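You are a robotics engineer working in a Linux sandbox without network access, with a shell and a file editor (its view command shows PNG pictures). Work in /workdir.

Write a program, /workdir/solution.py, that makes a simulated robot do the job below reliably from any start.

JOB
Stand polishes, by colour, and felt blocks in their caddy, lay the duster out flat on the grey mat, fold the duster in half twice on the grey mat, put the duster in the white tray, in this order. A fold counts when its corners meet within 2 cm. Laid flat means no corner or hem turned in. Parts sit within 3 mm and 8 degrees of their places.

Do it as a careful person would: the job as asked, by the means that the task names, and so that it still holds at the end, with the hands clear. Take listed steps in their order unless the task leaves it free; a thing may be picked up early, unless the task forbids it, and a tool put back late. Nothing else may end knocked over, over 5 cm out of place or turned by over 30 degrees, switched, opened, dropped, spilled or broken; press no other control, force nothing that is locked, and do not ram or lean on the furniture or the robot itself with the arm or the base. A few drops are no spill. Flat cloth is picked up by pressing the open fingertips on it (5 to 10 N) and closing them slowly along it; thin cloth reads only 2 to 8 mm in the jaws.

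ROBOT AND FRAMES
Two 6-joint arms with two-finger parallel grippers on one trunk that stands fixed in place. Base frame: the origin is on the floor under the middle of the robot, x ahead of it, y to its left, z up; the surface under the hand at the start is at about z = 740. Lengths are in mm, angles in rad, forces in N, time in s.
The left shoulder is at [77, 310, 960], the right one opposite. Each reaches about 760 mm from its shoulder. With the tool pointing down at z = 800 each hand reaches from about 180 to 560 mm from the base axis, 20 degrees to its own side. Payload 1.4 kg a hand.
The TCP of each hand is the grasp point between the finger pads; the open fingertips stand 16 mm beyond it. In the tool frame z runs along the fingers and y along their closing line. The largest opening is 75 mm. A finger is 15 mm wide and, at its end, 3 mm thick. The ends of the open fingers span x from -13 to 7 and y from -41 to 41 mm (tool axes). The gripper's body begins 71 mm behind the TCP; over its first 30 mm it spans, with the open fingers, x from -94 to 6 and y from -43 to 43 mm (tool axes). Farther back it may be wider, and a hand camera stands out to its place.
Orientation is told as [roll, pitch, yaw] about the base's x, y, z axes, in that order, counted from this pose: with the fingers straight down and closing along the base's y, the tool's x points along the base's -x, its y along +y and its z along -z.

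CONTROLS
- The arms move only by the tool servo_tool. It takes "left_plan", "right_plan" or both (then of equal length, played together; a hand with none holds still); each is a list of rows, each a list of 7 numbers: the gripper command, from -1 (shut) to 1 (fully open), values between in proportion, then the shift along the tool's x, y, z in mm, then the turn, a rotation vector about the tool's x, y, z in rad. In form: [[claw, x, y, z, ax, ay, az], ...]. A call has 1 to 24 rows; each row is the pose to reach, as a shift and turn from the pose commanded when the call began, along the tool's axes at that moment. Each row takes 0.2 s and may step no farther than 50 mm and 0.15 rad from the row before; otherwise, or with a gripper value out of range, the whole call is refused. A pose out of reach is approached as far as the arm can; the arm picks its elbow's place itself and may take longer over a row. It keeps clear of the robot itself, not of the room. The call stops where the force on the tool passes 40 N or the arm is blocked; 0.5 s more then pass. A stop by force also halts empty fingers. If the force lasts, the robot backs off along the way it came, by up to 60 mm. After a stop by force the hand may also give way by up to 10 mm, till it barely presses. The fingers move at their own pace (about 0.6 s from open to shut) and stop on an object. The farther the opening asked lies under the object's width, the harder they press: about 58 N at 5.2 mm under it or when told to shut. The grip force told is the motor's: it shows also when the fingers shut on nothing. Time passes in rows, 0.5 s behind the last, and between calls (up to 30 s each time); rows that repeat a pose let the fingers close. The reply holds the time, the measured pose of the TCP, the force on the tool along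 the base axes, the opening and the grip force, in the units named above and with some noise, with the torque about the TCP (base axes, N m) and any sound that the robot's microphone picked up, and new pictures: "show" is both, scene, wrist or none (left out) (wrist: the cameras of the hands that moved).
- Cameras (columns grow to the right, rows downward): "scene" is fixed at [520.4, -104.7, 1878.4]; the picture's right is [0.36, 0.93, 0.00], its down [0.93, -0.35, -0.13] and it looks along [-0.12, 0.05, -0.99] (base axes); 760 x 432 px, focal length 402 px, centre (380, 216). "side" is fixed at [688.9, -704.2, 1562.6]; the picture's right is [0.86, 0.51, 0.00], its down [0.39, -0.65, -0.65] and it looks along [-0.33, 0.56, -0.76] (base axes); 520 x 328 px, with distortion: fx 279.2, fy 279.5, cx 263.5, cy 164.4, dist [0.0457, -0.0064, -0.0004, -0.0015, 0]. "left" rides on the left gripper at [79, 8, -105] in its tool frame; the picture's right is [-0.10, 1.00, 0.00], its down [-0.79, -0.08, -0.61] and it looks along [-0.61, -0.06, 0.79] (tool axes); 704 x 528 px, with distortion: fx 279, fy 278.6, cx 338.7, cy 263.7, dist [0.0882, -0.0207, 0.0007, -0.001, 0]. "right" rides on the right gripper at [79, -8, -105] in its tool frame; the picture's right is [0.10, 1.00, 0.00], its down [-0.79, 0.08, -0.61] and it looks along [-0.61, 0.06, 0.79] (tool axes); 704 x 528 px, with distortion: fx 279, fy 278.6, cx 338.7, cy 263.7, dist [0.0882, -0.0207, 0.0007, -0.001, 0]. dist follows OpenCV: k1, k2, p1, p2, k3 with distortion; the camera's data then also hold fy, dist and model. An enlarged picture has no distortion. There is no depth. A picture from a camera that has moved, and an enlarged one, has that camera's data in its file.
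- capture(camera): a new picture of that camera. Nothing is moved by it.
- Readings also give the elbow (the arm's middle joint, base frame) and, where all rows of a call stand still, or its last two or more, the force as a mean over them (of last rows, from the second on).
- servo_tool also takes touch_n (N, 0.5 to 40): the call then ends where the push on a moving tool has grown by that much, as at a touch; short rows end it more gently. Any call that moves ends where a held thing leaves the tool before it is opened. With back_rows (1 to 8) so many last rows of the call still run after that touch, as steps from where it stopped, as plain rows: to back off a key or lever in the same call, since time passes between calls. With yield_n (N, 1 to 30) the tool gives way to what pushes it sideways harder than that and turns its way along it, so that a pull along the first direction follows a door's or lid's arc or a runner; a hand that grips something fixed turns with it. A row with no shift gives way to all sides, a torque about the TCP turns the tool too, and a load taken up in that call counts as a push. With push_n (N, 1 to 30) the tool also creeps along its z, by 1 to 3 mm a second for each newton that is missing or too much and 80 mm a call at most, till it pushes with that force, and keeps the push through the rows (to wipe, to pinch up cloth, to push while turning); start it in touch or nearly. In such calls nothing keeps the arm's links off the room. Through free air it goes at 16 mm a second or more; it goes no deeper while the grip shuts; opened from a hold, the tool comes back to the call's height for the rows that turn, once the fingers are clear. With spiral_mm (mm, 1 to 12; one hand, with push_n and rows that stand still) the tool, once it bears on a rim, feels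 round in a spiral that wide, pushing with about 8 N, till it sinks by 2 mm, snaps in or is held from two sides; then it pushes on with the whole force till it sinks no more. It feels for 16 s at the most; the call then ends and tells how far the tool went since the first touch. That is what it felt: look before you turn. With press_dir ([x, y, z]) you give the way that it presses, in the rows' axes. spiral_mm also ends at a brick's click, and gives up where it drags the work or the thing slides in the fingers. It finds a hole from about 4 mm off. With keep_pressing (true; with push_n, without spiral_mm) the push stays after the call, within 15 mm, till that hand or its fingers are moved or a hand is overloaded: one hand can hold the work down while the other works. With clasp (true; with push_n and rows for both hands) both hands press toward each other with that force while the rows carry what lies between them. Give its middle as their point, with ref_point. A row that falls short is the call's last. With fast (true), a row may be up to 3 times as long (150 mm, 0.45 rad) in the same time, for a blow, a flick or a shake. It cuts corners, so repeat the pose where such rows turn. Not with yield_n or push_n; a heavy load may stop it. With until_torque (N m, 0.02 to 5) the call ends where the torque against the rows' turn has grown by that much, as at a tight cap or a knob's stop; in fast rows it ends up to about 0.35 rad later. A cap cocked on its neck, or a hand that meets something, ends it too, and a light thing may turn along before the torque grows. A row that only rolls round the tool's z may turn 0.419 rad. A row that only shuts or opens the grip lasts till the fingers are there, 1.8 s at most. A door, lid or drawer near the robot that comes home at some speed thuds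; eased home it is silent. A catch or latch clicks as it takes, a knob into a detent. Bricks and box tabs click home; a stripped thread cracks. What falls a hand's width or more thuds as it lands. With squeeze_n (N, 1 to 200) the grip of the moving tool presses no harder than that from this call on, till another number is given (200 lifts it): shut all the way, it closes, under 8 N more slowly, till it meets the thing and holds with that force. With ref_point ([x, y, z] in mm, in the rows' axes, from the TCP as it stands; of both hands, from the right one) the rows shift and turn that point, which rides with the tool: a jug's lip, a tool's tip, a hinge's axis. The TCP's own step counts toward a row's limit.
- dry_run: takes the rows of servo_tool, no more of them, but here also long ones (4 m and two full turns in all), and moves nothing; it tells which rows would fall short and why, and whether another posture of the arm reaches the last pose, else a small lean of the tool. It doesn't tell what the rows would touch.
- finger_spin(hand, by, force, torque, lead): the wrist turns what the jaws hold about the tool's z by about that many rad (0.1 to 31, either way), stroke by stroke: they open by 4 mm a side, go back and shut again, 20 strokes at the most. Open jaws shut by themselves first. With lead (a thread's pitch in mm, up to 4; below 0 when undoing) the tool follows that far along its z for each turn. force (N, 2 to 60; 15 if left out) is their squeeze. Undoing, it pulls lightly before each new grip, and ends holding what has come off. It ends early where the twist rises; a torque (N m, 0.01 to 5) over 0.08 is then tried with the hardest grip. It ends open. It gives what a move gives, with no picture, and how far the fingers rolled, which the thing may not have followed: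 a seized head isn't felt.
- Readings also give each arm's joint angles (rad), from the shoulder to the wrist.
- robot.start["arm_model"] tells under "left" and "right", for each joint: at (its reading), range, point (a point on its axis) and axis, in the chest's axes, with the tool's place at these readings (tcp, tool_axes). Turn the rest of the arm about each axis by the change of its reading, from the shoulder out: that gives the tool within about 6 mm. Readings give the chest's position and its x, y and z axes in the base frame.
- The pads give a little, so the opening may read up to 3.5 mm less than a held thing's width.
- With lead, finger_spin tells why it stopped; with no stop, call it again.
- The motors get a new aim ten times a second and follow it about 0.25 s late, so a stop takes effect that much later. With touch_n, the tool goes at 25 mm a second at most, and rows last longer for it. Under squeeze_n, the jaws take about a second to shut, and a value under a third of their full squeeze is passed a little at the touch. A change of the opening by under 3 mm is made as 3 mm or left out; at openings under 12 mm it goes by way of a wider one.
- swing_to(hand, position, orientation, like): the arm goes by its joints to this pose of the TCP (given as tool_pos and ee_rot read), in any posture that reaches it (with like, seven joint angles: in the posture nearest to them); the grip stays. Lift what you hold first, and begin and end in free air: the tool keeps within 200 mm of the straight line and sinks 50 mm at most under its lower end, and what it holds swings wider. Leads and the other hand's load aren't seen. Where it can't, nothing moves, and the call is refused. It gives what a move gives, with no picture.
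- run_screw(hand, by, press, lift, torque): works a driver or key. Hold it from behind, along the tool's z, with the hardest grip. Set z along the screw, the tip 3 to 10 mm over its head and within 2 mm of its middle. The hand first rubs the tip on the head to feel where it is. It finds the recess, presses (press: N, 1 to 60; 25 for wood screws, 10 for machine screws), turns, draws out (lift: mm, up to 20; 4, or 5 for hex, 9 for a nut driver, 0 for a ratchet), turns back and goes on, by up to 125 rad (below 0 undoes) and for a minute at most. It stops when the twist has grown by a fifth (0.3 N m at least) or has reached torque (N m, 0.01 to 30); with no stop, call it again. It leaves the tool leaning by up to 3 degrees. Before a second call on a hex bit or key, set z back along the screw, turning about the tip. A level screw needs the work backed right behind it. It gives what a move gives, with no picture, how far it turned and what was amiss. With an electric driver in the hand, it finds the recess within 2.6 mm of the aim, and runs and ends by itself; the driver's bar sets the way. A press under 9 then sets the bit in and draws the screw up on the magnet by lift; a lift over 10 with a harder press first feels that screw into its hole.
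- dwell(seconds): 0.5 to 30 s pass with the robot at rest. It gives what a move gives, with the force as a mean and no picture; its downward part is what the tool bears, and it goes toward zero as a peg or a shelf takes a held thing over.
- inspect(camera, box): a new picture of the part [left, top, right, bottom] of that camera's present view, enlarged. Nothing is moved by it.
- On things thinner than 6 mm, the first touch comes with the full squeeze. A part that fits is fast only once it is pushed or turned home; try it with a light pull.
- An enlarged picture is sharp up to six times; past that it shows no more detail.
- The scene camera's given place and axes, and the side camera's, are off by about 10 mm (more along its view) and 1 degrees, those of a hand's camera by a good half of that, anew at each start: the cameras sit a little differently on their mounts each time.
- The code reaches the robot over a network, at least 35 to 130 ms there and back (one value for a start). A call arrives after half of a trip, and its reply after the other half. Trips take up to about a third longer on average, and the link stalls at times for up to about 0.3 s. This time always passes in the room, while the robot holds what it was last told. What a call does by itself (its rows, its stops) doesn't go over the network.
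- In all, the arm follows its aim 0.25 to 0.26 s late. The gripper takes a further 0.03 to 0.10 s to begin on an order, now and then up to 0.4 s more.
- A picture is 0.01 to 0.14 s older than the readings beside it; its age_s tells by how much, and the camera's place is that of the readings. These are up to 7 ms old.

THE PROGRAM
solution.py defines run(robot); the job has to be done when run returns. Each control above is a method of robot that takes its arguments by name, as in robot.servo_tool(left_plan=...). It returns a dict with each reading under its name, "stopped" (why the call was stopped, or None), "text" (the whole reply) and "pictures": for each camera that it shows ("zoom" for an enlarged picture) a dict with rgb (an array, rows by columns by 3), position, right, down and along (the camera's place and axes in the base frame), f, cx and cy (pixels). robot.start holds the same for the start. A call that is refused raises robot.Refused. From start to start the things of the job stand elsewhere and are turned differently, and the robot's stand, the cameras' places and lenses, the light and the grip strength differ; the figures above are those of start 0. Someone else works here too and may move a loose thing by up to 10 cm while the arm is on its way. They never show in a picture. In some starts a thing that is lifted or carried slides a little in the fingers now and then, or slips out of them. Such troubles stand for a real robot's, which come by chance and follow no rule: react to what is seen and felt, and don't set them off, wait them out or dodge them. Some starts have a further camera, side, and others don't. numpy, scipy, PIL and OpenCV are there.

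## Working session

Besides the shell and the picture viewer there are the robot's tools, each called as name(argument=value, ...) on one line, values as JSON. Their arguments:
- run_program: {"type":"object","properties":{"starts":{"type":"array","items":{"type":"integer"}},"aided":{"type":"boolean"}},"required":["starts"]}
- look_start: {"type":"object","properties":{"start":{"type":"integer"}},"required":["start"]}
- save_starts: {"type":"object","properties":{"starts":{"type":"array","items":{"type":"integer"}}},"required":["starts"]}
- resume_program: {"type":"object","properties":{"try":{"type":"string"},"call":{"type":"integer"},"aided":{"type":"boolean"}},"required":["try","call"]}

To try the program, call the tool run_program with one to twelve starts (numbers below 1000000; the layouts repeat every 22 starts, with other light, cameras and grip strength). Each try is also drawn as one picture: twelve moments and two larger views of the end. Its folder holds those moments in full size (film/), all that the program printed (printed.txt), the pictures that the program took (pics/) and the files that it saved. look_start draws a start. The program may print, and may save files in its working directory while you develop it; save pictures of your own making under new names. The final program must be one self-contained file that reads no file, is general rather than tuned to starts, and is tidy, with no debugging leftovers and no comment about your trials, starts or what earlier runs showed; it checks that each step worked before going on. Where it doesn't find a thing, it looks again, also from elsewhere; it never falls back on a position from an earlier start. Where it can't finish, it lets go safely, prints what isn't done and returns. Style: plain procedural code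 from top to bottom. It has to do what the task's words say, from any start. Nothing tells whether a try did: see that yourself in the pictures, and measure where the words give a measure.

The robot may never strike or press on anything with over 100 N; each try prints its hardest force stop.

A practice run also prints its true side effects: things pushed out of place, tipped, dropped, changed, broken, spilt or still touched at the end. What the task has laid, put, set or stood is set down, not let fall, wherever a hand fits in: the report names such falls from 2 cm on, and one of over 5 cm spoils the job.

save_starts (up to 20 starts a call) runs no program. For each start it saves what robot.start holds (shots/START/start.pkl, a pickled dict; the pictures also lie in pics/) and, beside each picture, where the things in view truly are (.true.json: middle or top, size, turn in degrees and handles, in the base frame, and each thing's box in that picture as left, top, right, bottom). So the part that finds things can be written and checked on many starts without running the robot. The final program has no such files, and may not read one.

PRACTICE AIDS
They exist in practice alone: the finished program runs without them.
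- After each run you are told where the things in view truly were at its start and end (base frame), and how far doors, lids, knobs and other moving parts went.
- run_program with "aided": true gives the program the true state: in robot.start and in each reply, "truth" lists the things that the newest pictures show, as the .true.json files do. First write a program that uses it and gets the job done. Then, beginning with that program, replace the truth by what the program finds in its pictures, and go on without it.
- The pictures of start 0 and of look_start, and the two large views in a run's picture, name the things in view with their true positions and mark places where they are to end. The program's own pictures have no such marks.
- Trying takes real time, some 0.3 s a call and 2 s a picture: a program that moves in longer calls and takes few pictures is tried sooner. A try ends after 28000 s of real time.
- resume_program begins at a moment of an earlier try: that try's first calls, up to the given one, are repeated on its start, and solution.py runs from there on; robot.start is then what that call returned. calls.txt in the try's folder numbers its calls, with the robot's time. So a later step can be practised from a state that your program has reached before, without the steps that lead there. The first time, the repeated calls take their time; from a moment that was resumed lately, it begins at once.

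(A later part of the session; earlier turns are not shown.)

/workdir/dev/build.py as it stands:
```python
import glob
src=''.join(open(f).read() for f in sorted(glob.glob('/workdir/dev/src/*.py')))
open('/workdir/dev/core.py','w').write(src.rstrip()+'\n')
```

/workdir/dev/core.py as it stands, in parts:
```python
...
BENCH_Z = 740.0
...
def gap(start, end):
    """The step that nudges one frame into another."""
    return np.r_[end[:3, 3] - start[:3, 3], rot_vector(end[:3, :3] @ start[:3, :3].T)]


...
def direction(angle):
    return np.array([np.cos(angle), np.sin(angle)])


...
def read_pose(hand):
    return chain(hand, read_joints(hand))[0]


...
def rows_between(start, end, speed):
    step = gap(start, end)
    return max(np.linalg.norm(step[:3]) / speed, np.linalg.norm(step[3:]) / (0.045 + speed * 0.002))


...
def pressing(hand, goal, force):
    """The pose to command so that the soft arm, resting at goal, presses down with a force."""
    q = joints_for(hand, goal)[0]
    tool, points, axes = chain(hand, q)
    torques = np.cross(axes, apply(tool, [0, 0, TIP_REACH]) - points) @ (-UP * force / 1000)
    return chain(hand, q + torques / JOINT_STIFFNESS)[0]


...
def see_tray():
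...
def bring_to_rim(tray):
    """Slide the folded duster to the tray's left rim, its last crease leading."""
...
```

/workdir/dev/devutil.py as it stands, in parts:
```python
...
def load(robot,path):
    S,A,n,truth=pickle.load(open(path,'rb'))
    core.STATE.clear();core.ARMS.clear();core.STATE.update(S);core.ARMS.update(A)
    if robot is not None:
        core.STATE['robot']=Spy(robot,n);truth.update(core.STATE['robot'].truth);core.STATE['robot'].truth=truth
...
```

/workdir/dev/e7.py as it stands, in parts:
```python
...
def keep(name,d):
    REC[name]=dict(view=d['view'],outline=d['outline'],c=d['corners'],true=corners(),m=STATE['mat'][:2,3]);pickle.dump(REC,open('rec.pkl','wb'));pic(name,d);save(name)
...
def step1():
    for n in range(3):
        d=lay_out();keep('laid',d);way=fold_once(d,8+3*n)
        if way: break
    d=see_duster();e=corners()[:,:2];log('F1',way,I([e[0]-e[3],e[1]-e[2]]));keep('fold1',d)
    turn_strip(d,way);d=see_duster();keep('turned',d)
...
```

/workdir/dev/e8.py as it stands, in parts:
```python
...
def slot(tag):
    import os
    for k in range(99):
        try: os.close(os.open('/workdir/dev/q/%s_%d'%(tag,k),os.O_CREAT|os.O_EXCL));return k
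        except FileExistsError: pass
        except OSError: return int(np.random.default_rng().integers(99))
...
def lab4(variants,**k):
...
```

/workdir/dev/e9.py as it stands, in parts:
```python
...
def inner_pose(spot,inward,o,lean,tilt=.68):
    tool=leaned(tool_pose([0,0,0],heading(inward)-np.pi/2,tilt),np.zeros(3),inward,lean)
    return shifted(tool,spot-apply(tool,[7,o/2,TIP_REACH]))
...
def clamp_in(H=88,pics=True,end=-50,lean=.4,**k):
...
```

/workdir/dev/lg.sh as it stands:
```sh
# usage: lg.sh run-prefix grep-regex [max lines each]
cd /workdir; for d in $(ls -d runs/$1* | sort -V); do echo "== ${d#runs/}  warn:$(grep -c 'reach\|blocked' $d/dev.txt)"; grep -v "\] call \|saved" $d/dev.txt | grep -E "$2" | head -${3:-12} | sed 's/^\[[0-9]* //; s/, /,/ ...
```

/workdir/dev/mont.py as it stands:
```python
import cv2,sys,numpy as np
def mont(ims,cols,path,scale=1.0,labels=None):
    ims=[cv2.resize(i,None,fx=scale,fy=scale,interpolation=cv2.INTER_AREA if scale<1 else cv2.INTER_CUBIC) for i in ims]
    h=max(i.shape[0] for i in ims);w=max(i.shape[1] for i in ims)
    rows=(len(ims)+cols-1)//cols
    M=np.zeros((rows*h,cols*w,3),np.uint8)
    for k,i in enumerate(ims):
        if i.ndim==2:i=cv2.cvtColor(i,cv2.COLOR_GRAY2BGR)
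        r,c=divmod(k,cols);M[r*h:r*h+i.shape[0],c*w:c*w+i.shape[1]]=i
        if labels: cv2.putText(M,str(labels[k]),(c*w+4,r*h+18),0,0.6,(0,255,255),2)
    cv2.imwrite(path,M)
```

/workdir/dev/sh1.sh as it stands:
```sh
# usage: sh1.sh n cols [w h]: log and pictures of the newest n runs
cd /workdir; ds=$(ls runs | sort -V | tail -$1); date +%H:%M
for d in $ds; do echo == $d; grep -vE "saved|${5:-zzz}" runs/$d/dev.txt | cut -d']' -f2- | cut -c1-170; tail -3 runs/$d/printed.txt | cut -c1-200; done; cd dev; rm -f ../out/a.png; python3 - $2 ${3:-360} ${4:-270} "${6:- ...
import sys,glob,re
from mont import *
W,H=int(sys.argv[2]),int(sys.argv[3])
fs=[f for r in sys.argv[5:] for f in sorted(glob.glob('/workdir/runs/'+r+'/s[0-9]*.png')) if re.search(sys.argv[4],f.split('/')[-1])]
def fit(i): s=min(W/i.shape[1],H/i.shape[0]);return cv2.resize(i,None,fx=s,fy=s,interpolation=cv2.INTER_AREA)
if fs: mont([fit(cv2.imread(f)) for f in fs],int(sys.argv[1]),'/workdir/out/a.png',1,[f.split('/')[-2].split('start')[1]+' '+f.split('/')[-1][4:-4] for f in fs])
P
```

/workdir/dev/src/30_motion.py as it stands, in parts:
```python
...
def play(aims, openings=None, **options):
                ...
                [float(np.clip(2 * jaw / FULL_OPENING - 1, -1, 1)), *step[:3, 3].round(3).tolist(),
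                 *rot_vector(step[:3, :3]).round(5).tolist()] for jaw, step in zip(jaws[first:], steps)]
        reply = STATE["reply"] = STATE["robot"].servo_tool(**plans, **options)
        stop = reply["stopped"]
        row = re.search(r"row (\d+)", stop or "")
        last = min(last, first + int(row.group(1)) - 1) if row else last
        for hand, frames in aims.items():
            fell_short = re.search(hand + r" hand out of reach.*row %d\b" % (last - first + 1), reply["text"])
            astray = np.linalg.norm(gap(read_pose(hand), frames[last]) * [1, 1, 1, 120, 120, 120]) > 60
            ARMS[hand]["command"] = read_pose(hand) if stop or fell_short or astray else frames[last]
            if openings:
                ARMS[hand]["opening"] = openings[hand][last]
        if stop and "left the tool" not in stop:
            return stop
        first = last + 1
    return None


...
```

```bash
cd /workdir/dev; python3 - <<'E'
from e9 import *
load(None,'/workdir/runs/077_start9/staged.pkl')
way=direction(np.pi/2);spot=np.array([645,-60,746.]);G=lambda o:inner_pose(spot,way,o,min(.4,np.arcsin(min(1,4/max(o,1)))))
fr=[pressing('right',G(o),7) for o in (52,48,44,30,20,12,6)]
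for a,b in zip(fr,fr[1:]): print(np.round(gap(a,b),3).tolist(),rows_between(a,b,47))
print(play, follow)
E
grep -n "def play\|play *=" e7.py e8.py e9.py devutil.py core.py; tail -14 ../runs/082*/dev.txt | head -8| cut -c1-200
```

```text
[-0.039, 1.748, -0.113, 0.006, 0.0, -0.001] 0.04043467841518627
[-0.053, 1.717, -0.123, 0.007, 0.0, -0.001] 0.048239381700958275
[-0.362, 5.591, -0.575, 0.038, 0.001, -0.007] 0.2761120221956934
[-0.576, 3.095, -0.793, 0.061, 0.002, -0.011] 0.4467383975711629
[-0.711, 0.806, -1.689, 0.128, 0.002, -0.023] 0.9336955971934611
[-0.011, 1.607, -0.084, 0.056, 0.001, -0.01] 0.40897830464019175
<function play at 0x7f15acfecf40> <function follow at 0x7f15acfed120>
core.py:254:def play(aims, openings=None, **options):
[189 501] ok True True
[189 501] [0.39, 0.39] 52.1 0.0 [0.7, 0.3, -0.3] 
[190 503] [0.39, 0.39, 0.39, 0.39, 0.39, 0.39, 0.39, 0.39, 0.39, 0.39, 0.39, 0.39, 0.39, 0.39, 0.39, 0.39, 0.39] 52.1 0.1 [-11.1, -4.2, -2.1] 
[191 507] [0.39, 0.39, 0.39, 0.39] 52.1 0.0 [3.2, 2.1, 0.4] 
[192 509] [0.39, 0.39, 0.39, 0.39] 52.1 0.0 [-0.6, -0.2, 1.3] 
[193 510] [0.39] 52.1 0.1 [0.7, 0.7, 0.2] 
[194 511] [0.39] 52.1 0.2 [-9.0, -3.0, 0.7] 
[195 512] [0.39, 0.39, 0.39, 0.39, 0.39, 0.39, 0.39, 0.39, 0.39, 0.39, 0.39, 0.39] 52.1 0.0 [-1.5, -0.5, 6.1] 
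```

```bash
cd /workdir/dev; python3 - <<'E'
p='src/30_motion.py';s=open(p).read()
s=s.replace("""            astray = np.linalg.norm(gap(read_pose(hand), frames[last]) * [1, 1, 1, 120, 120, 120]) > 60
""","""            lag = np.linalg.norm(gap(read_pose(hand), frames[last]) * [1, 1, 1, 120, 120, 120])
            astray = lag > 60 and frames[last][2, 3] > BENCH_Z
""")
open(p,'w').write(s)
E
python3 build.py; cat > ../solution.py <<'E'
import sys,os; sys.path.insert(0,'/workdir/dev')
from e9 import *
@guarded
def run(robot):
    load(robot,'/workdir/runs/077_start9/staged.pkl');LIMIT[0]=800
    clamp_in(force=6)
E
```

```text
(no output)
```

resume_program(try="077_start9", call=264, aided=true)

```text
start 9: the program ran to its end; ended at 545 s after 35 calls; force stops 0; side effects: none; picture: runs/083_start9/film.png
truly, at the start (base frame, mm): polish caddy middle [543.0, 451.0, 757.0], turned -108.0 degrees; coarse polish middle [373.0, 373.0, 786.0], turned -140.0 degrees; medium polish middle [405.0, 307.0, 786.0], turned -84.0 degrees; fine polish middle [308.0, 565.0, 786.0], turned -32.0 degrees; felt block middle [340.0, 494.0, 772.0], turned 58.0 degrees; felt block middle [278.0, 361.0, 772.0], turned 131.0 degrees; duster middle [349.0, -351.0, 741.0], its own corners [[188.0, -199.0, 735.0], [197.0, -501.0, 741.0], [501.0, -496.0, 741.0], [491.0, -195.0, 742.0]], 100% lying open; grey mat top [425.0, 70.0, 742.0], turned -90.0 degrees; white tray top [657.0, -248.0, 744.0], turned -89.0 degrees
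truly, at the end (base frame, mm): polish caddy middle [543.0, 451.0, 757.0], turned -108.0 degrees; coarse polish middle [373.0, 373.0, 786.0], turned -140.0 degrees; medium polish middle [405.0, 307.0, 786.0], turned -84.0 degrees; fine polish middle [308.0, 565.0, 786.0], turned -32.0 degrees; felt block middle [340.0, 494.0, 772.0], turned 58.0 degrees; felt block middle [278.0, 361.0, 772.0], turned 131.0 degrees; duster middle [654.0, -243.0, 749.0], its own corners [[728.0, -166.0, 745.0], [714.0, -168.0, 750.0], [706.0, -161.0, 747.0], [719.0, -163.0, 747.0]], 27% lying open; grey mat top [425.0, 70.0, 742.0], turned -90.0 degrees; white tray top [658.0, -249.0, 744.0], turned -89.0 degrees
```

```bash
cd /workdir/dev; sh sh1.sh 1 4 340 270
```

```text
09:50
== 083_start9
 0 [[1, 1], [-3, -6], [7, 9], [-5, -5]] z [1, -1, -1, 5] max 18 W 60.1 tray [0, 0]
 ok True True
 tip [-5, -2, -4]
 tip [-4, -15, -4] 3.4
 shut [[2, 2], [-1, -6], [8, 10], [-9, -5]] z [0, -1, -1, 4] max 23 W 3.4 tray [0, 0]
 up [[3, 1], [0, -7], [7, 9], [-10, -4]] z [0, -1, 0, 5] max 21 W 2.7 tray [0, 0]
 over [[3, -1], [0, -9], [6, 11], [-8, -1]] z [0, -1, 0, 5] max 21 W 2.7 tray [0, 0]
 down [[2, -1], [-1, -11], [5, 11], [-6, 2]] z [5, 3, 5, 10] max 23 W 2.9 tray [0, 0]
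 TR max 22.6 [[1, -2], [-2, -11], [4, 11], [-3, 3]] z [3, 1, 3, 6] box [[-73, -82], [84, 85]] moved [1, -1]
```

View /workdir/out/a.png

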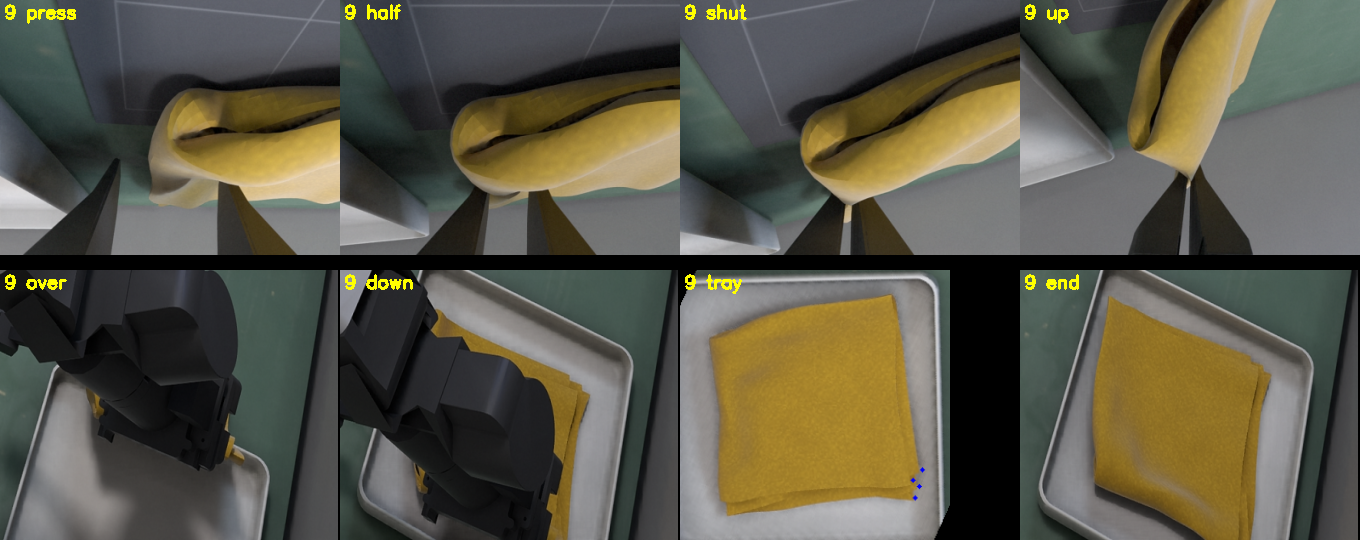

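```bash
cd /workdir/dev; mkdir -p q; cat > ../solution.py <<'E'
import sys,os; sys.path.insert(0,'/workdir/dev')
from e9 import *
@guarded
def run(robot):
    k=slot('b84');rng=np.random.default_rng(k)
    cal(robot);LIMIT[0]=1100;step1()
    V=[(.3,.3,30,0),(.8,.3,30,10),(.8,.3,0,10),(1.1,.4,30,0),(.5,.3,50,10)]
    lab4([V[i] for i in rng.permutation(5)[:3]],op=(36,44,54)[k%3],opl=44,oi=(7,13)[k//3%2])
    keep('staged',bring_to_rim(see_tray()))
    p=dict(d=(30,38,46)[k//2%3],force=(4,6)[k%2],H=(88,76)[k//6%2]);log('X',p)
    clamp_in(pics=False,**p)
E
```

```text
(no output)
```

run_program(starts=[0,1,2,3,4,5,7,9,10,12,17,21], aided=true)

```text
start 0: the program ran to its end; ended at 408 s after 200 calls; force stops 0; side effects: pk cloth is still touched; picture: runs/084_start0/film.png
truly, at the start (base frame, mm): polish caddy middle [556.0, 348.0, 757.0], turned 83.0 degrees; coarse polish middle [439.0, 284.0, 786.0], turned -103.0 degrees; medium polish middle [328.0, 224.0, 786.0], turned -22.0 degrees; fine polish middle [454.0, 396.0, 786.0], turned 95.0 degrees; felt block middle [388.0, 392.0, 772.0], turned 153.0 degrees; felt block middle [422.0, 205.0, 772.0], turned 134.0 degrees; duster middle [405.0, -380.0, 750.0], its own corners [[315.0, -250.0, 741.0], [282.0, -456.0, 741.0], [477.0, -502.0, 741.0], [502.0, -267.0, 741.0]], 52% lying open; grey mat top [475.0, -30.0, 742.0], turned -90.0 degrees; white tray top [663.0, -394.0, 744.0], turned -77.0 degrees
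truly, at the end (base frame, mm): polish caddy middle [556.0, 348.0, 757.0], turned 83.0 degrees; coarse polish middle [439.0, 284.0, 786.0], turned -103.0 degrees; medium polish middle [328.0, 224.0, 786.0], turned -22.0 degrees; fine polish middle [454.0, 396.0, 786.0], turned 95.0 degrees; felt block middle [388.0, 392.0, 772.0], turned 153.0 degrees; felt block middle [422.0, 205.0, 772.0], turned 134.0 degrees; duster middle [464.0, -12.0, 747.0], its own corners [[322.0, -78.0, 745.0], [576.0, -97.0, 743.0], [588.0, -89.0, 743.0], [332.0, -74.0, 743.0]], 45% lying open; grey mat top [475.0, -30.0, 742.0], turned -90.0 degrees; white tray top [663.0, -394.0, 744.0], turned -77.0 degrees; tray middle [663.0, -394.0, 752.0], turned -77.0 degrees; small enamel tin middle [770.0, 380.0, 776.0], turned -65.0 degrees

start 1: the program ran to its end; ended at 423 s after 204 calls; force stops 0; side effects: none; picture: runs/084_start1/film.png
truly, at the start (base frame, mm): polish caddy middle [568.0, 323.0, 757.0], turned -109.0 degrees; coarse polish middle [425.0, 316.0, 786.0], turned 13.0 degrees; medium polish middle [385.0, 208.0, 786.0], turned 0.0 degrees; fine polish middle [366.0, 272.0, 786.0], turned -140.0 degrees; felt block middle [437.0, 439.0, 772.0], turned -112.0 degrees; felt block middle [294.0, 265.0, 772.0], turned 75.0 degrees; duster middle [391.0, -354.0, 740.0], its own corners [[244.0, -189.0, 735.0], [239.0, -490.0, 716.0], [530.0, -512.0, 741.0], [546.0, -211.0, 745.0]], 100% lying open; grey mat top [475.0, -30.0, 742.0], turned -90.0 degrees; white tray top [661.0, -379.0, 744.0], turned -86.0 degrees; tray middle [661.0, -379.0, 752.0], turned -86.0 degrees
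truly, at the end (base frame, mm): polish caddy middle [568.0, 323.0, 757.0], turned -109.0 degrees; coarse polish middle [425.0, 316.0, 786.0], turned 13.0 degrees; medium polish middle [385.0, 208.0, 786.0], turned 0.0 degrees; fine polish middle [366.0, 272.0, 786.0], turned -140.0 degrees; felt block middle [437.0, 439.0, 772.0], turned -112.0 degrees; felt block middle [294.0, 265.0, 772.0], turned 75.0 degrees; duster middle [460.0, -22.0, 743.0], its own corners [[319.0, 141.0, 747.0], [299.0, -157.0, 743.0], [600.0, -180.0, 743.0], [611.0, 121.0, 744.0]], 100% lying open; grey mat top [475.0, -30.0, 742.0], turned -90.0 degrees; white tray top [661.0, -379.0, 744.0], turned -86.0 degrees

start 2: the program ran to its end; ended at 407 s after 212 calls; force stops 0; side effects: pk cloth is still touched; picture: runs/084_start2/film.png
truly, at the start (base frame, mm): polish caddy middle [528.0, 469.0, 757.0], turned -79.0 degrees; coarse polish middle [329.0, 467.0, 786.0], turned -139.0 degrees; medium polish middle [348.0, 402.0, 786.0], turned 11.0 degrees; fine polish middle [424.0, 612.0, 786.0], turned 8.0 degrees; felt block middle [352.0, 632.0, 772.0], turned 163.0 degrees; felt block middle [259.0, 403.0, 772.0], turned 5.0 degrees; duster middle [345.0, -204.0, 741.0], its own corners [[193.0, -43.0, 736.0], [187.0, -345.0, 730.0], [488.0, -359.0, 741.0], [496.0, -57.0, 746.0]], 100% lying open; grey mat top [425.0, 120.0, 742.0], turned -90.0 degrees; white tray top [633.0, -188.0, 744.0], turned -73.0 degrees; tray middle [633.0, -188.0, 752.0], turned -73.0 degrees
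truly, at the end (base frame, mm): polish caddy middle [528.0, 469.0, 757.0], turned -79.0 degrees; coarse polish middle [329.0, 467.0, 786.0], turned -139.0 degrees; medium polish middle [348.0, 402.0, 786.0], turned 11.0 degrees; fine polish middle [424.0, 612.0, 786.0], turned 8.0 degrees; felt block middle [352.0, 632.0, 772.0], turned 163.0 degrees; felt block middle [259.0, 403.0, 772.0], turned 5.0 degrees; duster middle [403.0, 33.0, 749.0], its own corners [[252.0, -4.0, 743.0], [511.0, -54.0, 745.0], [522.0, -56.0, 743.0], [272.0, -25.0, 743.0]], 46% lying open; grey mat top [425.0, 120.0, 742.0], turned -90.0 degrees; white tray top [633.0, -188.0, 744.0], turned -73.0 degrees; tray middle [633.0, -188.0, 752.0], turned -73.0 degrees

start 3: the program ran to its end; ended at 404 s after 194 calls; force stops 0; side effects: pk cloth is still touched; picture: runs/084_start3/film.png
truly, at the start (base frame, mm): polish caddy middle [589.0, 420.0, 757.0], turned 112.0 degrees; coarse polish middle [455.0, 392.0, 786.0], turned -70.0 degrees; medium polish middle [458.0, 278.0, 787.0], turned 126.0 degrees; fine polish middle [385.0, 570.0, 786.0], turned -64.0 degrees; felt block middle [318.0, 472.0, 772.0], turned 108.0 degrees; felt block middle [353.0, 387.0, 772.0], turned -59.0 degrees; duster middle [388.0, -279.0, 740.0], its own corners [[237.0, -125.0, 720.0], [238.0, -426.0, 728.0], [538.0, -427.0, 741.0], [533.0, -125.0, 742.0]], 100% lying open; grey mat top [475.0, 70.0, 742.0], turned -90.0 degrees; white tray top [687.0, -272.0, 744.0], turned -82.0 degrees
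truly, at the end (base frame, mm): polish caddy middle [589.0, 420.0, 757.0], turned 112.0 degrees; coarse polish middle [455.0, 392.0, 786.0], turned -70.0 degrees; medium polish middle [458.0, 278.0, 787.0], turned 126.0 degrees; fine polish middle [385.0, 570.0, 786.0], turned -64.0 degrees; felt block middle [318.0, 472.0, 772.0], turned 108.0 degrees; felt block middle [353.0, 387.0, 772.0], turned -59.0 degrees; duster middle [449.0, 5.0, 747.0], its own corners [[306.0, -54.0, 743.0], [573.0, -61.0, 745.0], [584.0, -63.0, 743.0], [317.0, -65.0, 743.0]], 45% lying open; grey mat top [475.0, 70.0, 742.0], turned -90.0 degrees; white tray top [687.0, -272.0, 744.0], turned -82.0 degrees; tray middle [687.0, -272.0, 752.0], turned -82.0 degrees

start 4: the program ran to its end; ended at 284 s after 145 calls; force stops 0; side effects: pk cloth is still touched; picture: runs/084_start4/film.png
truly, at the start (base frame, mm): polish caddy middle [496.0, 389.0, 757.0], turned -81.0 degrees; coarse polish middle [300.0, 326.0, 786.0], turned 17.0 degrees; medium polish middle [386.0, 318.0, 786.0], turned -26.0 degrees; fine polish middle [346.0, 387.0, 786.0], turned 40.0 degrees; felt block middle [290.0, 466.0, 772.0], turned -96.0 degrees; felt block middle [268.0, 257.0, 772.0], turned 26.0 degrees; duster middle [347.0, -395.0, 741.0], its own corners [[200.0, -229.0, 741.0], [187.0, -530.0, 726.0], [485.0, -554.0, 741.0], [503.0, -253.0, 742.0]], 100% lying open; grey mat top [425.0, 20.0, 742.0], turned -90.0 degrees; white tray top [621.0, -333.0, 744.0], turned -93.0 degrees
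truly, at the end (base frame, mm): polish caddy middle [496.0, 389.0, 757.0], turned -81.0 degrees; coarse polish middle [300.0, 326.0, 786.0], turned 17.0 degrees; medium polish middle [387.0, 325.0, 786.0], turned -28.0 degrees; fine polish middle [346.0, 387.0, 786.0], turned 40.0 degrees; felt block middle [290.0, 466.0, 772.0], turned -96.0 degrees; felt block middle [268.0, 257.0, 772.0], turned 26.0 degrees; duster middle [409.0, -5.0, 746.0], its own corners [[282.0, -97.0, 745.0], [532.0, -78.0, 747.0], [545.0, -73.0, 743.0], [284.0, -86.0, 743.0]], 47% lying open; grey mat top [425.0, 20.0, 742.0], turned -90.0 degrees; white tray top [621.0, -333.0, 744.0], turned -93.0 degrees; tray middle [621.0, -333.0, 752.0], turned -93.0 degrees

start 5: the program ran to its end; ended at 644 s after 351 calls; force stops 1, the hardest at 40 N; side effects: none; picture: runs/084_start5/film.png
truly, at the start (base frame, mm): polish caddy middle [496.0, 501.0, 757.0], turned -97.0 degrees; coarse polish middle [398.0, 559.0, 786.0], turned 70.0 degrees; medium polish middle [373.0, 433.0, 786.0], turned 101.0 degrees; fine polish middle [336.0, 500.0, 786.0], turned -142.0 degrees; felt block middle [281.0, 608.0, 772.0], turned -58.0 degrees; felt block middle [265.0, 412.0, 772.0], turned -84.0 degrees; duster middle [357.0, -162.0, 741.0], its own corners [[203.0, -3.0, 741.0], [199.0, -304.0, 741.0], [503.0, -314.0, 741.0], [506.0, -14.0, 744.0]], 100% lying open; grey mat top [425.0, 170.0, 742.0], turned -90.0 degrees; white tray top [615.0, -155.0, 744.0], turned -88.0 degrees; tray middle [615.0, -155.0, 752.0], turned -88.0 degrees
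truly, at the end (base frame, mm): polish caddy middle [496.0, 501.0, 757.0], turned -97.0 degrees; coarse polish middle [398.0, 559.0, 786.0], turned 70.0 degrees; medium polish middle [373.0, 433.0, 786.0], turned 100.0 degrees; fine polish middle [336.0, 500.0, 786.0], turned -142.0 degrees; felt block middle [281.0, 608.0, 772.0], turned -58.0 degrees; felt block middle [265.0, 412.0, 772.0], turned -84.0 degrees; duster middle [410.0, 134.0, 748.0], its own corners [[235.0, 233.0, 745.0], [292.0, -7.0, 743.0], [590.0, 29.0, 743.0], [466.0, 300.0, 744.0]], 78% lying open; grey mat top [425.0, 170.0, 742.0], turned -90.0 degrees; white tray top [615.0, -155.0, 744.0], turned -88.0 degrees

start 7: the program ran to its end; ended at 490 s after 268 calls; force stops 0; side effects: pk cloth is still touched; picture: runs/084_start7/film.png
truly, at the start (base frame, mm): polish caddy middle [581.0, 479.0, 757.0], turned -109.0 degrees; coarse polish middle [408.0, 454.0, 786.0], turned 50.0 degrees; medium polish middle [449.0, 345.0, 786.0], turned 28.0 degrees; fine polish middle [425.0, 568.0, 786.0], turned 168.0 degrees; felt block middle [321.0, 576.0, 772.0], turned 9.0 degrees; felt block middle [315.0, 399.0, 772.0], turned 22.0 degrees; duster middle [399.0, -238.0, 742.0], its own corners [[263.0, -64.0, 743.0], [237.0, -363.0, 718.0], [529.0, -403.0, 741.0], [562.0, -117.0, 741.0]], 100% lying open; grey mat top [475.0, 120.0, 742.0], turned -90.0 degrees; white tray top [671.0, -224.0, 744.0], turned -64.0 degrees
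truly, at the end (base frame, mm): polish caddy middle [581.0, 479.0, 757.0], turned -109.0 degrees; coarse polish middle [408.0, 454.0, 786.0], turned 50.0 degrees; medium polish middle [449.0, 345.0, 786.0], turned 28.0 degrees; fine polish middle [425.0, 568.0, 786.0], turned 168.0 degrees; felt block middle [321.0, 576.0, 772.0], turned 9.0 degrees; felt block middle [315.0, 399.0, 772.0], turned 22.0 degrees; duster middle [454.0, 21.0, 747.0], its own corners [[315.0, -34.0, 751.0], [560.0, -65.0, 745.0], [568.0, -68.0, 743.0], [325.0, -46.0, 743.0]], 46% lying open; grey mat top [475.0, 120.0, 742.0], turned -90.0 degrees; white tray top [671.0, -224.0, 744.0], turned -64.0 degrees; tray middle [671.0, -224.0, 752.0], turned -64.0 degrees

start 9: the program ran to its end; ended at 425 s after 214 calls; force stops 0; side effects: pk cloth is still touched; picture: runs/084_start9/film.png
truly, at the start (base frame, mm): polish caddy middle [543.0, 451.0, 757.0], turned -108.0 degrees; coarse polish middle [373.0, 373.0, 786.0], turned -140.0 degrees; medium polish middle [405.0, 307.0, 786.0], turned -84.0 degrees; fine polish middle [308.0, 565.0, 786.0], turned -32.0 degrees; felt block middle [340.0, 494.0, 772.0], turned 58.0 degrees; felt block middle [278.0, 361.0, 772.0], turned 131.0 degrees; duster middle [349.0, -351.0, 741.0], its own corners [[188.0, -199.0, 735.0], [197.0, -501.0, 741.0], [501.0, -496.0, 741.0], [491.0, -195.0, 742.0]], 100% lying open; grey mat top [425.0, 70.0, 742.0], turned -90.0 degrees; white tray top [657.0, -248.0, 744.0], turned -89.0 degrees
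truly, at the end (base frame, mm): polish caddy middle [543.0, 451.0, 757.0], turned -108.0 degrees; coarse polish middle [373.0, 373.0, 786.0], turned -140.0 degrees; medium polish middle [405.0, 307.0, 786.0], turned -84.0 degrees; fine polish middle [308.0, 565.0, 786.0], turned -32.0 degrees; felt block middle [340.0, 494.0, 772.0], turned 58.0 degrees; felt block middle [278.0, 361.0, 772.0], turned 131.0 degrees; duster middle [413.0, -22.0, 747.0], its own corners [[268.0, -87.0, 745.0], [538.0, -102.0, 745.0], [538.0, -100.0, 743.0], [274.0, -82.0, 743.0]], 46% lying open; grey mat top [425.0, 70.0, 742.0], turned -90.0 degrees; white tray top [657.0, -248.0, 744.0], turned -89.0 degrees; tray middle [657.0, -248.0, 752.0], turned -89.0 degrees

start 10: the program ran to its end; ended at 273 s after 142 calls; force stops 0; side effects: pk cloth is still touched; picture: runs/084_start10/film.png
truly, at the start (base frame, mm): polish caddy middle [523.0, 510.0, 757.0], turned 108.0 degrees; coarse polish middle [406.0, 521.0, 786.0], turned -124.0 degrees; medium polish middle [302.0, 413.0, 786.0], turned 31.0 degrees; fine polish middle [270.0, 577.0, 786.0], turned -176.0 degrees; felt block middle [363.0, 642.0, 772.0], turned 42.0 degrees; felt block middle [380.0, 422.0, 772.0], turned -103.0 degrees; duster middle [345.0, -246.0, 741.0], its own corners [[189.0, -90.0, 735.0], [191.0, -389.0, 735.0], [493.0, -395.0, 741.0], [492.0, -95.0, 742.0]], 100% lying open; grey mat top [425.0, 170.0, 742.0], turned -90.0 degrees; white tray top [604.0, -192.0, 744.0], turned -94.0 degrees; tray middle [604.0, -192.0, 752.0], turned -94.0 degrees
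truly, at the end (base frame, mm): polish caddy middle [523.0, 510.0, 757.0], turned 108.0 degrees; coarse polish middle [406.0, 521.0, 786.0], turned -124.0 degrees; medium polish middle [302.0, 413.0, 786.0], turned 31.0 degrees; fine polish middle [270.0, 577.0, 786.0], turned -176.0 degrees; felt block middle [363.0, 642.0, 772.0], turned 42.0 degrees; felt block middle [380.0, 422.0, 772.0], turned -103.0 degrees; duster middle [402.0, 81.0, 747.0], its own corners [[255.0, 21.0, 743.0], [530.0, 12.0, 744.0], [536.0, 15.0, 743.0], [271.0, 15.0, 743.0]], 47% lying open; grey mat top [425.0, 170.0, 742.0], turned -90.0 degrees; white tray top [604.0, -192.0, 744.0], turned -94.0 degrees; tray middle [604.0, -192.0, 752.0], turned -94.0 degrees

start 12: the program ran to its end; ended at 299 s after 158 calls; force stops 0; side effects: pk cloth is still touched; picture: runs/084_start12/film.png
truly, at the start (base frame, mm): polish caddy middle [548.0, 407.0, 757.0], turned -71.0 degrees; coarse polish middle [391.0, 434.0, 786.0], turned -1.0 degrees; medium polish middle [425.0, 336.0, 786.0], turned -2.0 degrees; fine polish middle [349.0, 525.0, 786.0], turned 107.0 degrees; felt block middle [331.0, 448.0, 772.0], turned -45.0 degrees; felt block middle [317.0, 318.0, 772.0], turned -69.0 degrees; duster middle [405.0, -294.0, 741.0], its own corners [[261.0, -125.0, 741.0], [238.0, -426.0, 735.0], [540.0, -456.0, 741.0], [563.0, -155.0, 742.0]], 100% lying open; grey mat top [475.0, 70.0, 742.0], turned -90.0 degrees; white tray top [688.0, -273.0, 744.0], turned -81.0 degrees
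truly, at the end (base frame, mm): polish caddy middle [548.0, 407.0, 757.0], turned -71.0 degrees; coarse polish middle [391.0, 434.0, 786.0], turned -1.0 degrees; medium polish middle [425.0, 336.0, 786.0], turned -2.0 degrees; fine polish middle [349.0, 525.0, 786.0], turned 107.0 degrees; felt block middle [331.0, 448.0, 772.0], turned -45.0 degrees; felt block middle [317.0, 318.0, 772.0], turned -69.0 degrees; duster middle [463.0, -21.0, 746.0], its own corners [[331.0, -99.0, 745.0], [584.0, -99.0, 744.0], [593.0, -93.0, 743.0], [333.0, -95.0, 743.0]], 47% lying open; grey mat top [475.0, 70.0, 742.0], turned -90.0 degrees; white tray top [688.0, -273.0, 744.0], turned -81.0 degrees; tray middle [688.0, -273.0, 752.0], turned -81.0 degrees

start 17: the program ran to its end; ended at 298 s after 154 calls; force stops 0; side effects: pk cloth is still touched; picture: runs/084_start17/film.png
truly, at the start (base frame, mm): polish caddy middle [547.0, 505.0, 757.0], turned -78.0 degrees; coarse polish middle [371.0, 515.0, 786.0], turned 88.0 degrees; medium polish middle [374.0, 378.0, 786.0], turned -178.0 degrees; fine polish middle [378.0, 587.0, 786.0], turned -29.0 degrees; felt block middle [310.0, 519.0, 772.0], turned -108.0 degrees; felt block middle [445.0, 428.0, 772.0], turned -136.0 degrees; duster middle [393.0, -177.0, 740.0], its own corners [[241.0, -16.0, 735.0], [237.0, -318.0, 727.0], [537.0, -331.0, 741.0], [543.0, -30.0, 742.0]], 100% lying open; grey mat top [475.0, 170.0, 742.0], turned -90.0 degrees; white tray top [660.0, -178.0, 744.0], turned -83.0 degrees
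truly, at the end (base frame, mm): polish caddy middle [547.0, 505.0, 757.0], turned -78.0 degrees; coarse polish middle [371.0, 515.0, 786.0], turned 88.0 degrees; medium polish middle [374.0, 378.0, 786.0], turned -178.0 degrees; fine polish middle [378.0, 587.0, 786.0], turned -29.0 degrees; felt block middle [310.0, 519.0, 772.0], turned -108.0 degrees; felt block middle [445.0, 428.0, 772.0], turned -136.0 degrees; duster middle [458.0, 81.0, 747.0], its own corners [[302.0, 26.0, 743.0], [595.0, 13.0, 745.0], [596.0, 9.0, 743.0], [334.0, 28.0, 743.0]], 47% lying open; grey mat top [475.0, 170.0, 742.0], turned -90.0 degrees; white tray top [660.0, -178.0, 744.0], turned -83.0 degrees; tray middle [660.0, -178.0, 752.0], turned -83.0 degrees

start 21: the program ran to its end; ended at 326 s after 154 calls; force stops 0; side effects: pk cloth is still touched; picture: runs/084_start21/film.png
truly, at the start (base frame, mm): polish caddy middle [594.0, 418.0, 757.0], turned -104.0 degrees; coarse polish middle [464.0, 419.0, 786.0], turned 169.0 degrees; medium polish middle [420.0, 329.0, 786.0], turned 76.0 degrees; fine polish middle [451.0, 487.0, 786.0], turned 2.0 degrees; felt block middle [331.0, 392.0, 772.0], turned 52.0 degrees; felt block middle [325.0, 323.0, 772.0], turned 74.0 degrees; duster middle [389.0, -311.0, 741.0], its own corners [[238.0, -152.0, 730.0], [238.0, -452.0, 721.0], [534.0, -463.0, 741.0], [536.0, -165.0, 753.0]], 100% lying open; grey mat top [475.0, 70.0, 742.0], turned -90.0 degrees; white tray top [662.0, -274.0, 744.0], turned -72.0 degrees; tray middle [662.0, -274.0, 752.0], turned -72.0 degrees
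truly, at the end (base frame, mm): polish caddy middle [594.0, 418.0, 757.0], turned -104.0 degrees; coarse polish middle [464.0, 419.0, 786.0], turned 169.0 degrees; medium polish middle [420.0, 329.0, 786.0], turned 77.0 degrees; fine polish middle [451.0, 487.0, 786.0], turned 2.0 degrees; felt block middle [331.0, 392.0, 772.0], turned 52.0 degrees; felt block middle [325.0, 323.0, 772.0], turned 74.0 degrees; duster middle [460.0, 12.0, 747.0], its own corners [[323.0, -56.0, 744.0], [575.0, -73.0, 744.0], [589.0, -66.0, 743.0], [326.0, -50.0, 743.0]], 45% lying open; grey mat top [475.0, 70.0, 742.0], turned -90.0 degrees; white tray top [662.0, -274.0, 744.0], turned -72.0 degrees; tray middle [662.0, -274.0, 752.0], turned -72.0 degrees
```

```bash
cd /workdir/dev; sh lg.sh 084 'F1|P \{|\] D |F2|X \{|\] 0 |\] up|TR|EXC' 12 | cut -c1-175
```

```text
== 084_start0  warn:0
349] F1 1 [[-6,8],[-6,7]]
408] EXC ] for h,T in G.items()},10);record('pinch2',d['middle'],ax=ax,S=S,c=d['corners'])|                                                         ~~~~~~^^^^^^^^^^^^^^^^
== 084_start1  warn:1
423] F1 None [[-292,20],[-301,23]]
423] EXC y);d=see_duster();keep('turned',d)|    ~~~~~~~~~~^^^^^^^|  File "/workdir/dev/core.py",line 1852,in turn_strip|    turn = (way + 1) * np.pi / 2 - heading(along)|
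== 084_start2  warn:1
342] F1 1 [[17,13],[0,15]]
407] EXC ] for h,T in G.items()},10);record('pinch2',d['middle'],ax=ax,S=S,c=d['corners'])|                                                         ~~~~~~^^^^^^^^^^^^^^^^
== 084_start3  warn:0
337] F1 1 [[12,12],[-5,13]]
404] EXC ] for h,T in G.items()},10);record('pinch2',d['middle'],ax=ax,S=S,c=d['corners'])|                                                         ~~~~~~^^^^^^^^^^^^^^^^
== 084_start4  warn:0
214] F1 1 [[-1,8],[0,7]]
284] EXC ] for h,T in G.items()},10);record('pinch2',d['middle'],ax=ax,S=S,c=d['corners'])|                                                         ~~~~~~^^^^^^^^^^^^^^^^
== 084_start5  warn:3
644] EXC ile "/workdir/dev/e7.py",line 38,in step1|    d=lay_out();keep('laid',d);way=fold_once(d,8+3*n)|  File "/workdir/dev/core.py",line 1807,in lay_out|    raise Unfi
== 084_start7  warn:4
426] F1 1 [[20,12],[-1,15]]
490] EXC ] for h,T in G.items()},10);record('pinch2',d['middle'],ax=ax,S=S,c=d['corners'])|                                                         ~~~~~~^^^^^^^^^^^^^^^^
== 084_start9  warn:0
371] F1 1 [[-6,5],[-3,3]]
425] EXC ] for h,T in G.items()},10);record('pinch2',d['middle'],ax=ax,S=S,c=d['corners'])|                                                         ~~~~~~^^^^^^^^^^^^^^^^
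== 084_start10  warn:0
213] F1 1 [[0,12],[1,14]]
273] EXC ] for h,T in G.items()},10);record('pinch2',d['middle'],ax=ax,S=S,c=d['corners'])|                                                         ~~~~~~^^^^^^^^^^^^^^^^
== 084_start12  warn:0
236] F1 1 [[-9,3],[-1,1]]
299] EXC ] for h,T in G.items()},10);record('pinch2',d['middle'],ax=ax,S=S,c=d['corners'])|                                                         ~~~~~~^^^^^^^^^^^^^^^^
== 084_start17  warn:0
240] F1 1 [[-4,29],[-2,11]]
298] EXC ] for h,T in G.items()},10);record('pinch2',d['middle'],ax=ax,S=S,c=d['corners'])|                                                         ~~~~~~^^^^^^^^^^^^^^^^
== 084_start21  warn:0
257] F1 1 [[-7,2],[-2,3]]
325] EXC ] for h,T in G.items()},10);record('pinch2',d['middle'],ax=ax,S=S,c=d['corners'])|                                                         ~~~~~~^^^^^^^^^^^^^^^^
```

```bash
cd /workdir/dev; sed -i "s/S=S,c=d\['corners'\])/S=S,cs=d['corners'])/" e8.py; cd ../runs; for s in 1 5; do echo == $s; grep -v saved 084_start$s/dev.txt | cut -c1-150 | sed 's/, /,/g' | head -34 | tail -28; done; for s in 7 17 2 3; do echo == $s; grep -B4 F1 084_start$s/dev.txt | grep -v saved| cut -c1-150| sed 's/, /,/g';done;  for s in 7 17; do echo == 071 $s; grep -B4 F1 071_start$s/dev.txt | grep -v saved| cut -c1-150| sed 's/, /,/g';done
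```

```text
== 1
[63 97] L [] A 0.970 [275,298,301,299] [3,2,1,1] [-81,-323] 1.0
[72 116] W [('l',1.8,[0,4],0.4),('r',0.0,[1,-1],0.4)]
[80 135] L ['lift'] A 0.944 [274,299,287,293] [3,2,0,2] [-82,-315] 1.0
[90 154] W [('l',1.8,[0,3],0.4),('r',0.0,[-2,-1],0.4)]
[92 161] call 92 servo_tool stopped: None ["right hand out of reach,approached as far as the arm can: row 1 (row 1: the arm can't take that pose from
[98 172] L ['lift'] A 0.923 [270,296,282,295] [2,1,3,1] [-86,-311] 0.99
[108 192] W [('l',2.1,[-2,2],0.64)]
[115 208] L ['drag'] A 0.887 [256,297,257,300] [2,1,3,1] [-70,16] 0.95
[128 233] L ['pull'] A 0.981 [301,301,295,298] [0,1,2,1] [-16,8] 1.0
[137 256] W [('r',0.0,[1,0],0.35),('l',2.1,[-2,1],0.35)]
[144 271] L [] A 0.973 [301,300,289,298] [1,1,3,0] [-20,9] 1.0
[158 296] L ['pull'] A 0.985 [301,301,297,298] [0,1,2,0] [-14,8] 1.0
[167 314] W [('r',0.0,[0,0],0.35),('l',2.1,[1,0],0.35)]
[174 351] L [] A 0.973 [301,299,289,299] [0,1,2,1] [-16,10] 1.0
[188 376] L ['pull'] A 0.977 [296,300,297,298] [0,2,2,1] [-15,9] 1.0
[197 395] W [('r',0.0,[0,0],0.35),('l',2.1,[-1,1],0.35)]
[204 423] F1 None [[-292,20],[-301,23]]
[204 423] EXC y);d=see_duster();keep('turned',d)|    ~~~~~~~~~~^^^^^^^|  File "/workdir/dev/core.py",line 1852,in turn_strip|    turn = (way + 1) * 
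== 5
[87 162] W [('l',2.0,[-1,1],0.4)]
[95 178] L ['drag'] A 0.874 [304,295,231,303] [3,1,4,1] [-70,-64] 0.92
[108 202] L ['pull'] A 0.913 [299,290,269,301] [1,1,4,1] [-28,-72] 0.96
[121 227] L ['pull'] A 0.916 [299,292,267,300] [1,1,3,1] [-24,-68] 0.97
[134 251] L ['pull'] A 0.897 [296,296,269,278] [5,1,4,1] [-27,-64] 0.95
[147 275] L ['pull'] A 0.891 [295,296,271,274] [369,1,4,0] [-28,-62] 0.94
[156 295] W [('r',1.8,[-2,-2],0.5)]
[163 307] L ['free'] A 0.652 [176,294,288,206] [332,1,3,1] [-27,-92] 0.7
[173 326] W [('l',2.2,[-2,2],0.4)]
[181 340] L ['drag'] A 0.666 [243,298,250,201] [7,1,2,1] [-36,-56] 0.7
[193 366] call 193 servo_tool stopped: None ["left hand out of reach,approached as far as the arm can: row 14 (row 14: the arm would meet the robot's
[195 366] L ['pull'] A 0.764 [290,293,241,230] [1,1,3,0] [-20,-44] 0.81
[209 390] L ['pull'] A 0.752 [292,296,243,214] [0,2,4,3] [-26,-44] 0.8
[223 414] L ['pull'] A 0.752 [292,295,242,215] [0,1,4,3] [-26,-44] 0.8
[237 438] L ['pull'] A 0.751 [292,296,243,214] [1,2,4,3] [-26,-44] 0.8
[246 454] W [('r',0.0,[11,4],0.5)]
[253 465] L ['free'] A 0.783 [293,297,251,223] [0,1,3,1] [-23,-54] 0.82
[267 489] L ['pull'] A 0.763 [291,296,254,208] [0,2,4,42] [-26,-50] 0.81
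[281 514] L ['pull'] A 0.762 [291,295,255,207] [0,1,4,38] [-27,-51] 0.81
[295 538] L ['pull'] A 0.760 [292,296,255,205] [0,1,4,38] [-28,-51] 0.81
[298 544] call 298 servo_tool stopped: None ["right hand out of reach,approached as far as the arm can: row 1 (row 1: the arm can't take that pose fr
[307 565] call 307 servo_tool stopped: None ["left hand out of reach,approached as far as the arm can: row 15 (row 15: the arm would meet the robot's
[309 565] L ['pull'] A 0.791 [293,292,250,231] [0,0,3,0] [-22,-50] 0.84
[319 582] W [('l',1.8,[-6,-2],0.4)]
[320 584] call 320 servo_tool stopped: stopped in row 11 (left hand): the force on the tool passed its limit at 40 N (the readings are from after the 
[325 592] L ['free'] A 0.717 [295,296,222,232] [1,1,3,13] [-39,-30] 0.78
[339 618] L ['pull'] A 0.727 [298,295,208,238] [2,2,4,10] [-21,-32] 0.78
[351 644] EXC ile "/workdir/dev/e7.py",line 38,in step1|    d=lay_out();keep('laid',d);way=fold_once(d,8+3*n)|  File "/workdir/dev/core.py",line 18
== 7
[218 379] L ['pull'] A 0.973 [297,301,297,300] [1,0,1,0] [-4,5] 1.0
[228 404] W [('r',2.2,[0,-2],0.35),('l',2.0,[-1,3],0.35)]
[237 426] F1 1 [[20,12],[-1,15]]
== 17
[110 187] L ['pull'] A 0.979 [301,297,296,299] [0,1,1,1] [-13,10] 1.0
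[120 209] W [('r',2.2,[-2,-2],0.35),('l',2.0,[-1,1],0.35)]
[128 240] F1 1 [[-4,29],[-2,11]]
== 2
[161 297] L ['pull'] A 0.973 [301,298,294,298] [1,1,3,2] [2,14] 1.0
[172 319] W [('r',2.1,[0,2],0.35),('l',2.2,[-4,3],0.35)]
[181 342] F1 1 [[17,13],[0,15]]
== 3
[145 284] L ['pull'] A 0.968 [297,298,294,298] [0,1,2,3] [-12,11] 1.0
[156 310] W [('r',2.0,[-1,-2],0.35),('l',2.2,[-5,4],0.35)]
[165 337] F1 1 [[12,12],[-5,13]]
== 071 7
[108 187] L ['pull'] A 0.979 [302,297,293,297] [0,1,2,2] [-12,10] 1.0
[118 208] W [('r',2.2,[0,-1],0.35),('l',2.0,[-1,0],0.35)]
[127 231] F1 1 [[-7,5],[-1,3]]
== 071 17
[108 182] L ['pull'] A 0.980 [302,299,294,297] [1,1,2,1] [-13,11] 1.0
[118 204] W [('r',1.7,[-1,-2],0.35),('l',2.1,[0,1],0.35)]
[126 226] F1 1 [[-1,1],[-1,1]]
```

```bash
cd /workdir/dev; python3 - <<'E'
import glob
from mont import *
fs=sorted(glob.glob('/workdir/runs/084_start5/s*.png'))[:12]+[f for s in (2,3,7,17) for f in sorted(glob.glob('/workdir/runs/084_start%d/s*.png'%s)) if 'laid' in f or 'fold1' in f or 'turned' in f]
mont([cv2.resize(cv2.imread(f),(200,200),interpolation=cv2.INTER_AREA) for f in fs],6,'/workdir/out/a.png',1,[f.split('/')[-2].split('start')[1]+' '+f.split('/')[-1][4:-4] for f in fs])
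E
```

```text
(no output)
```

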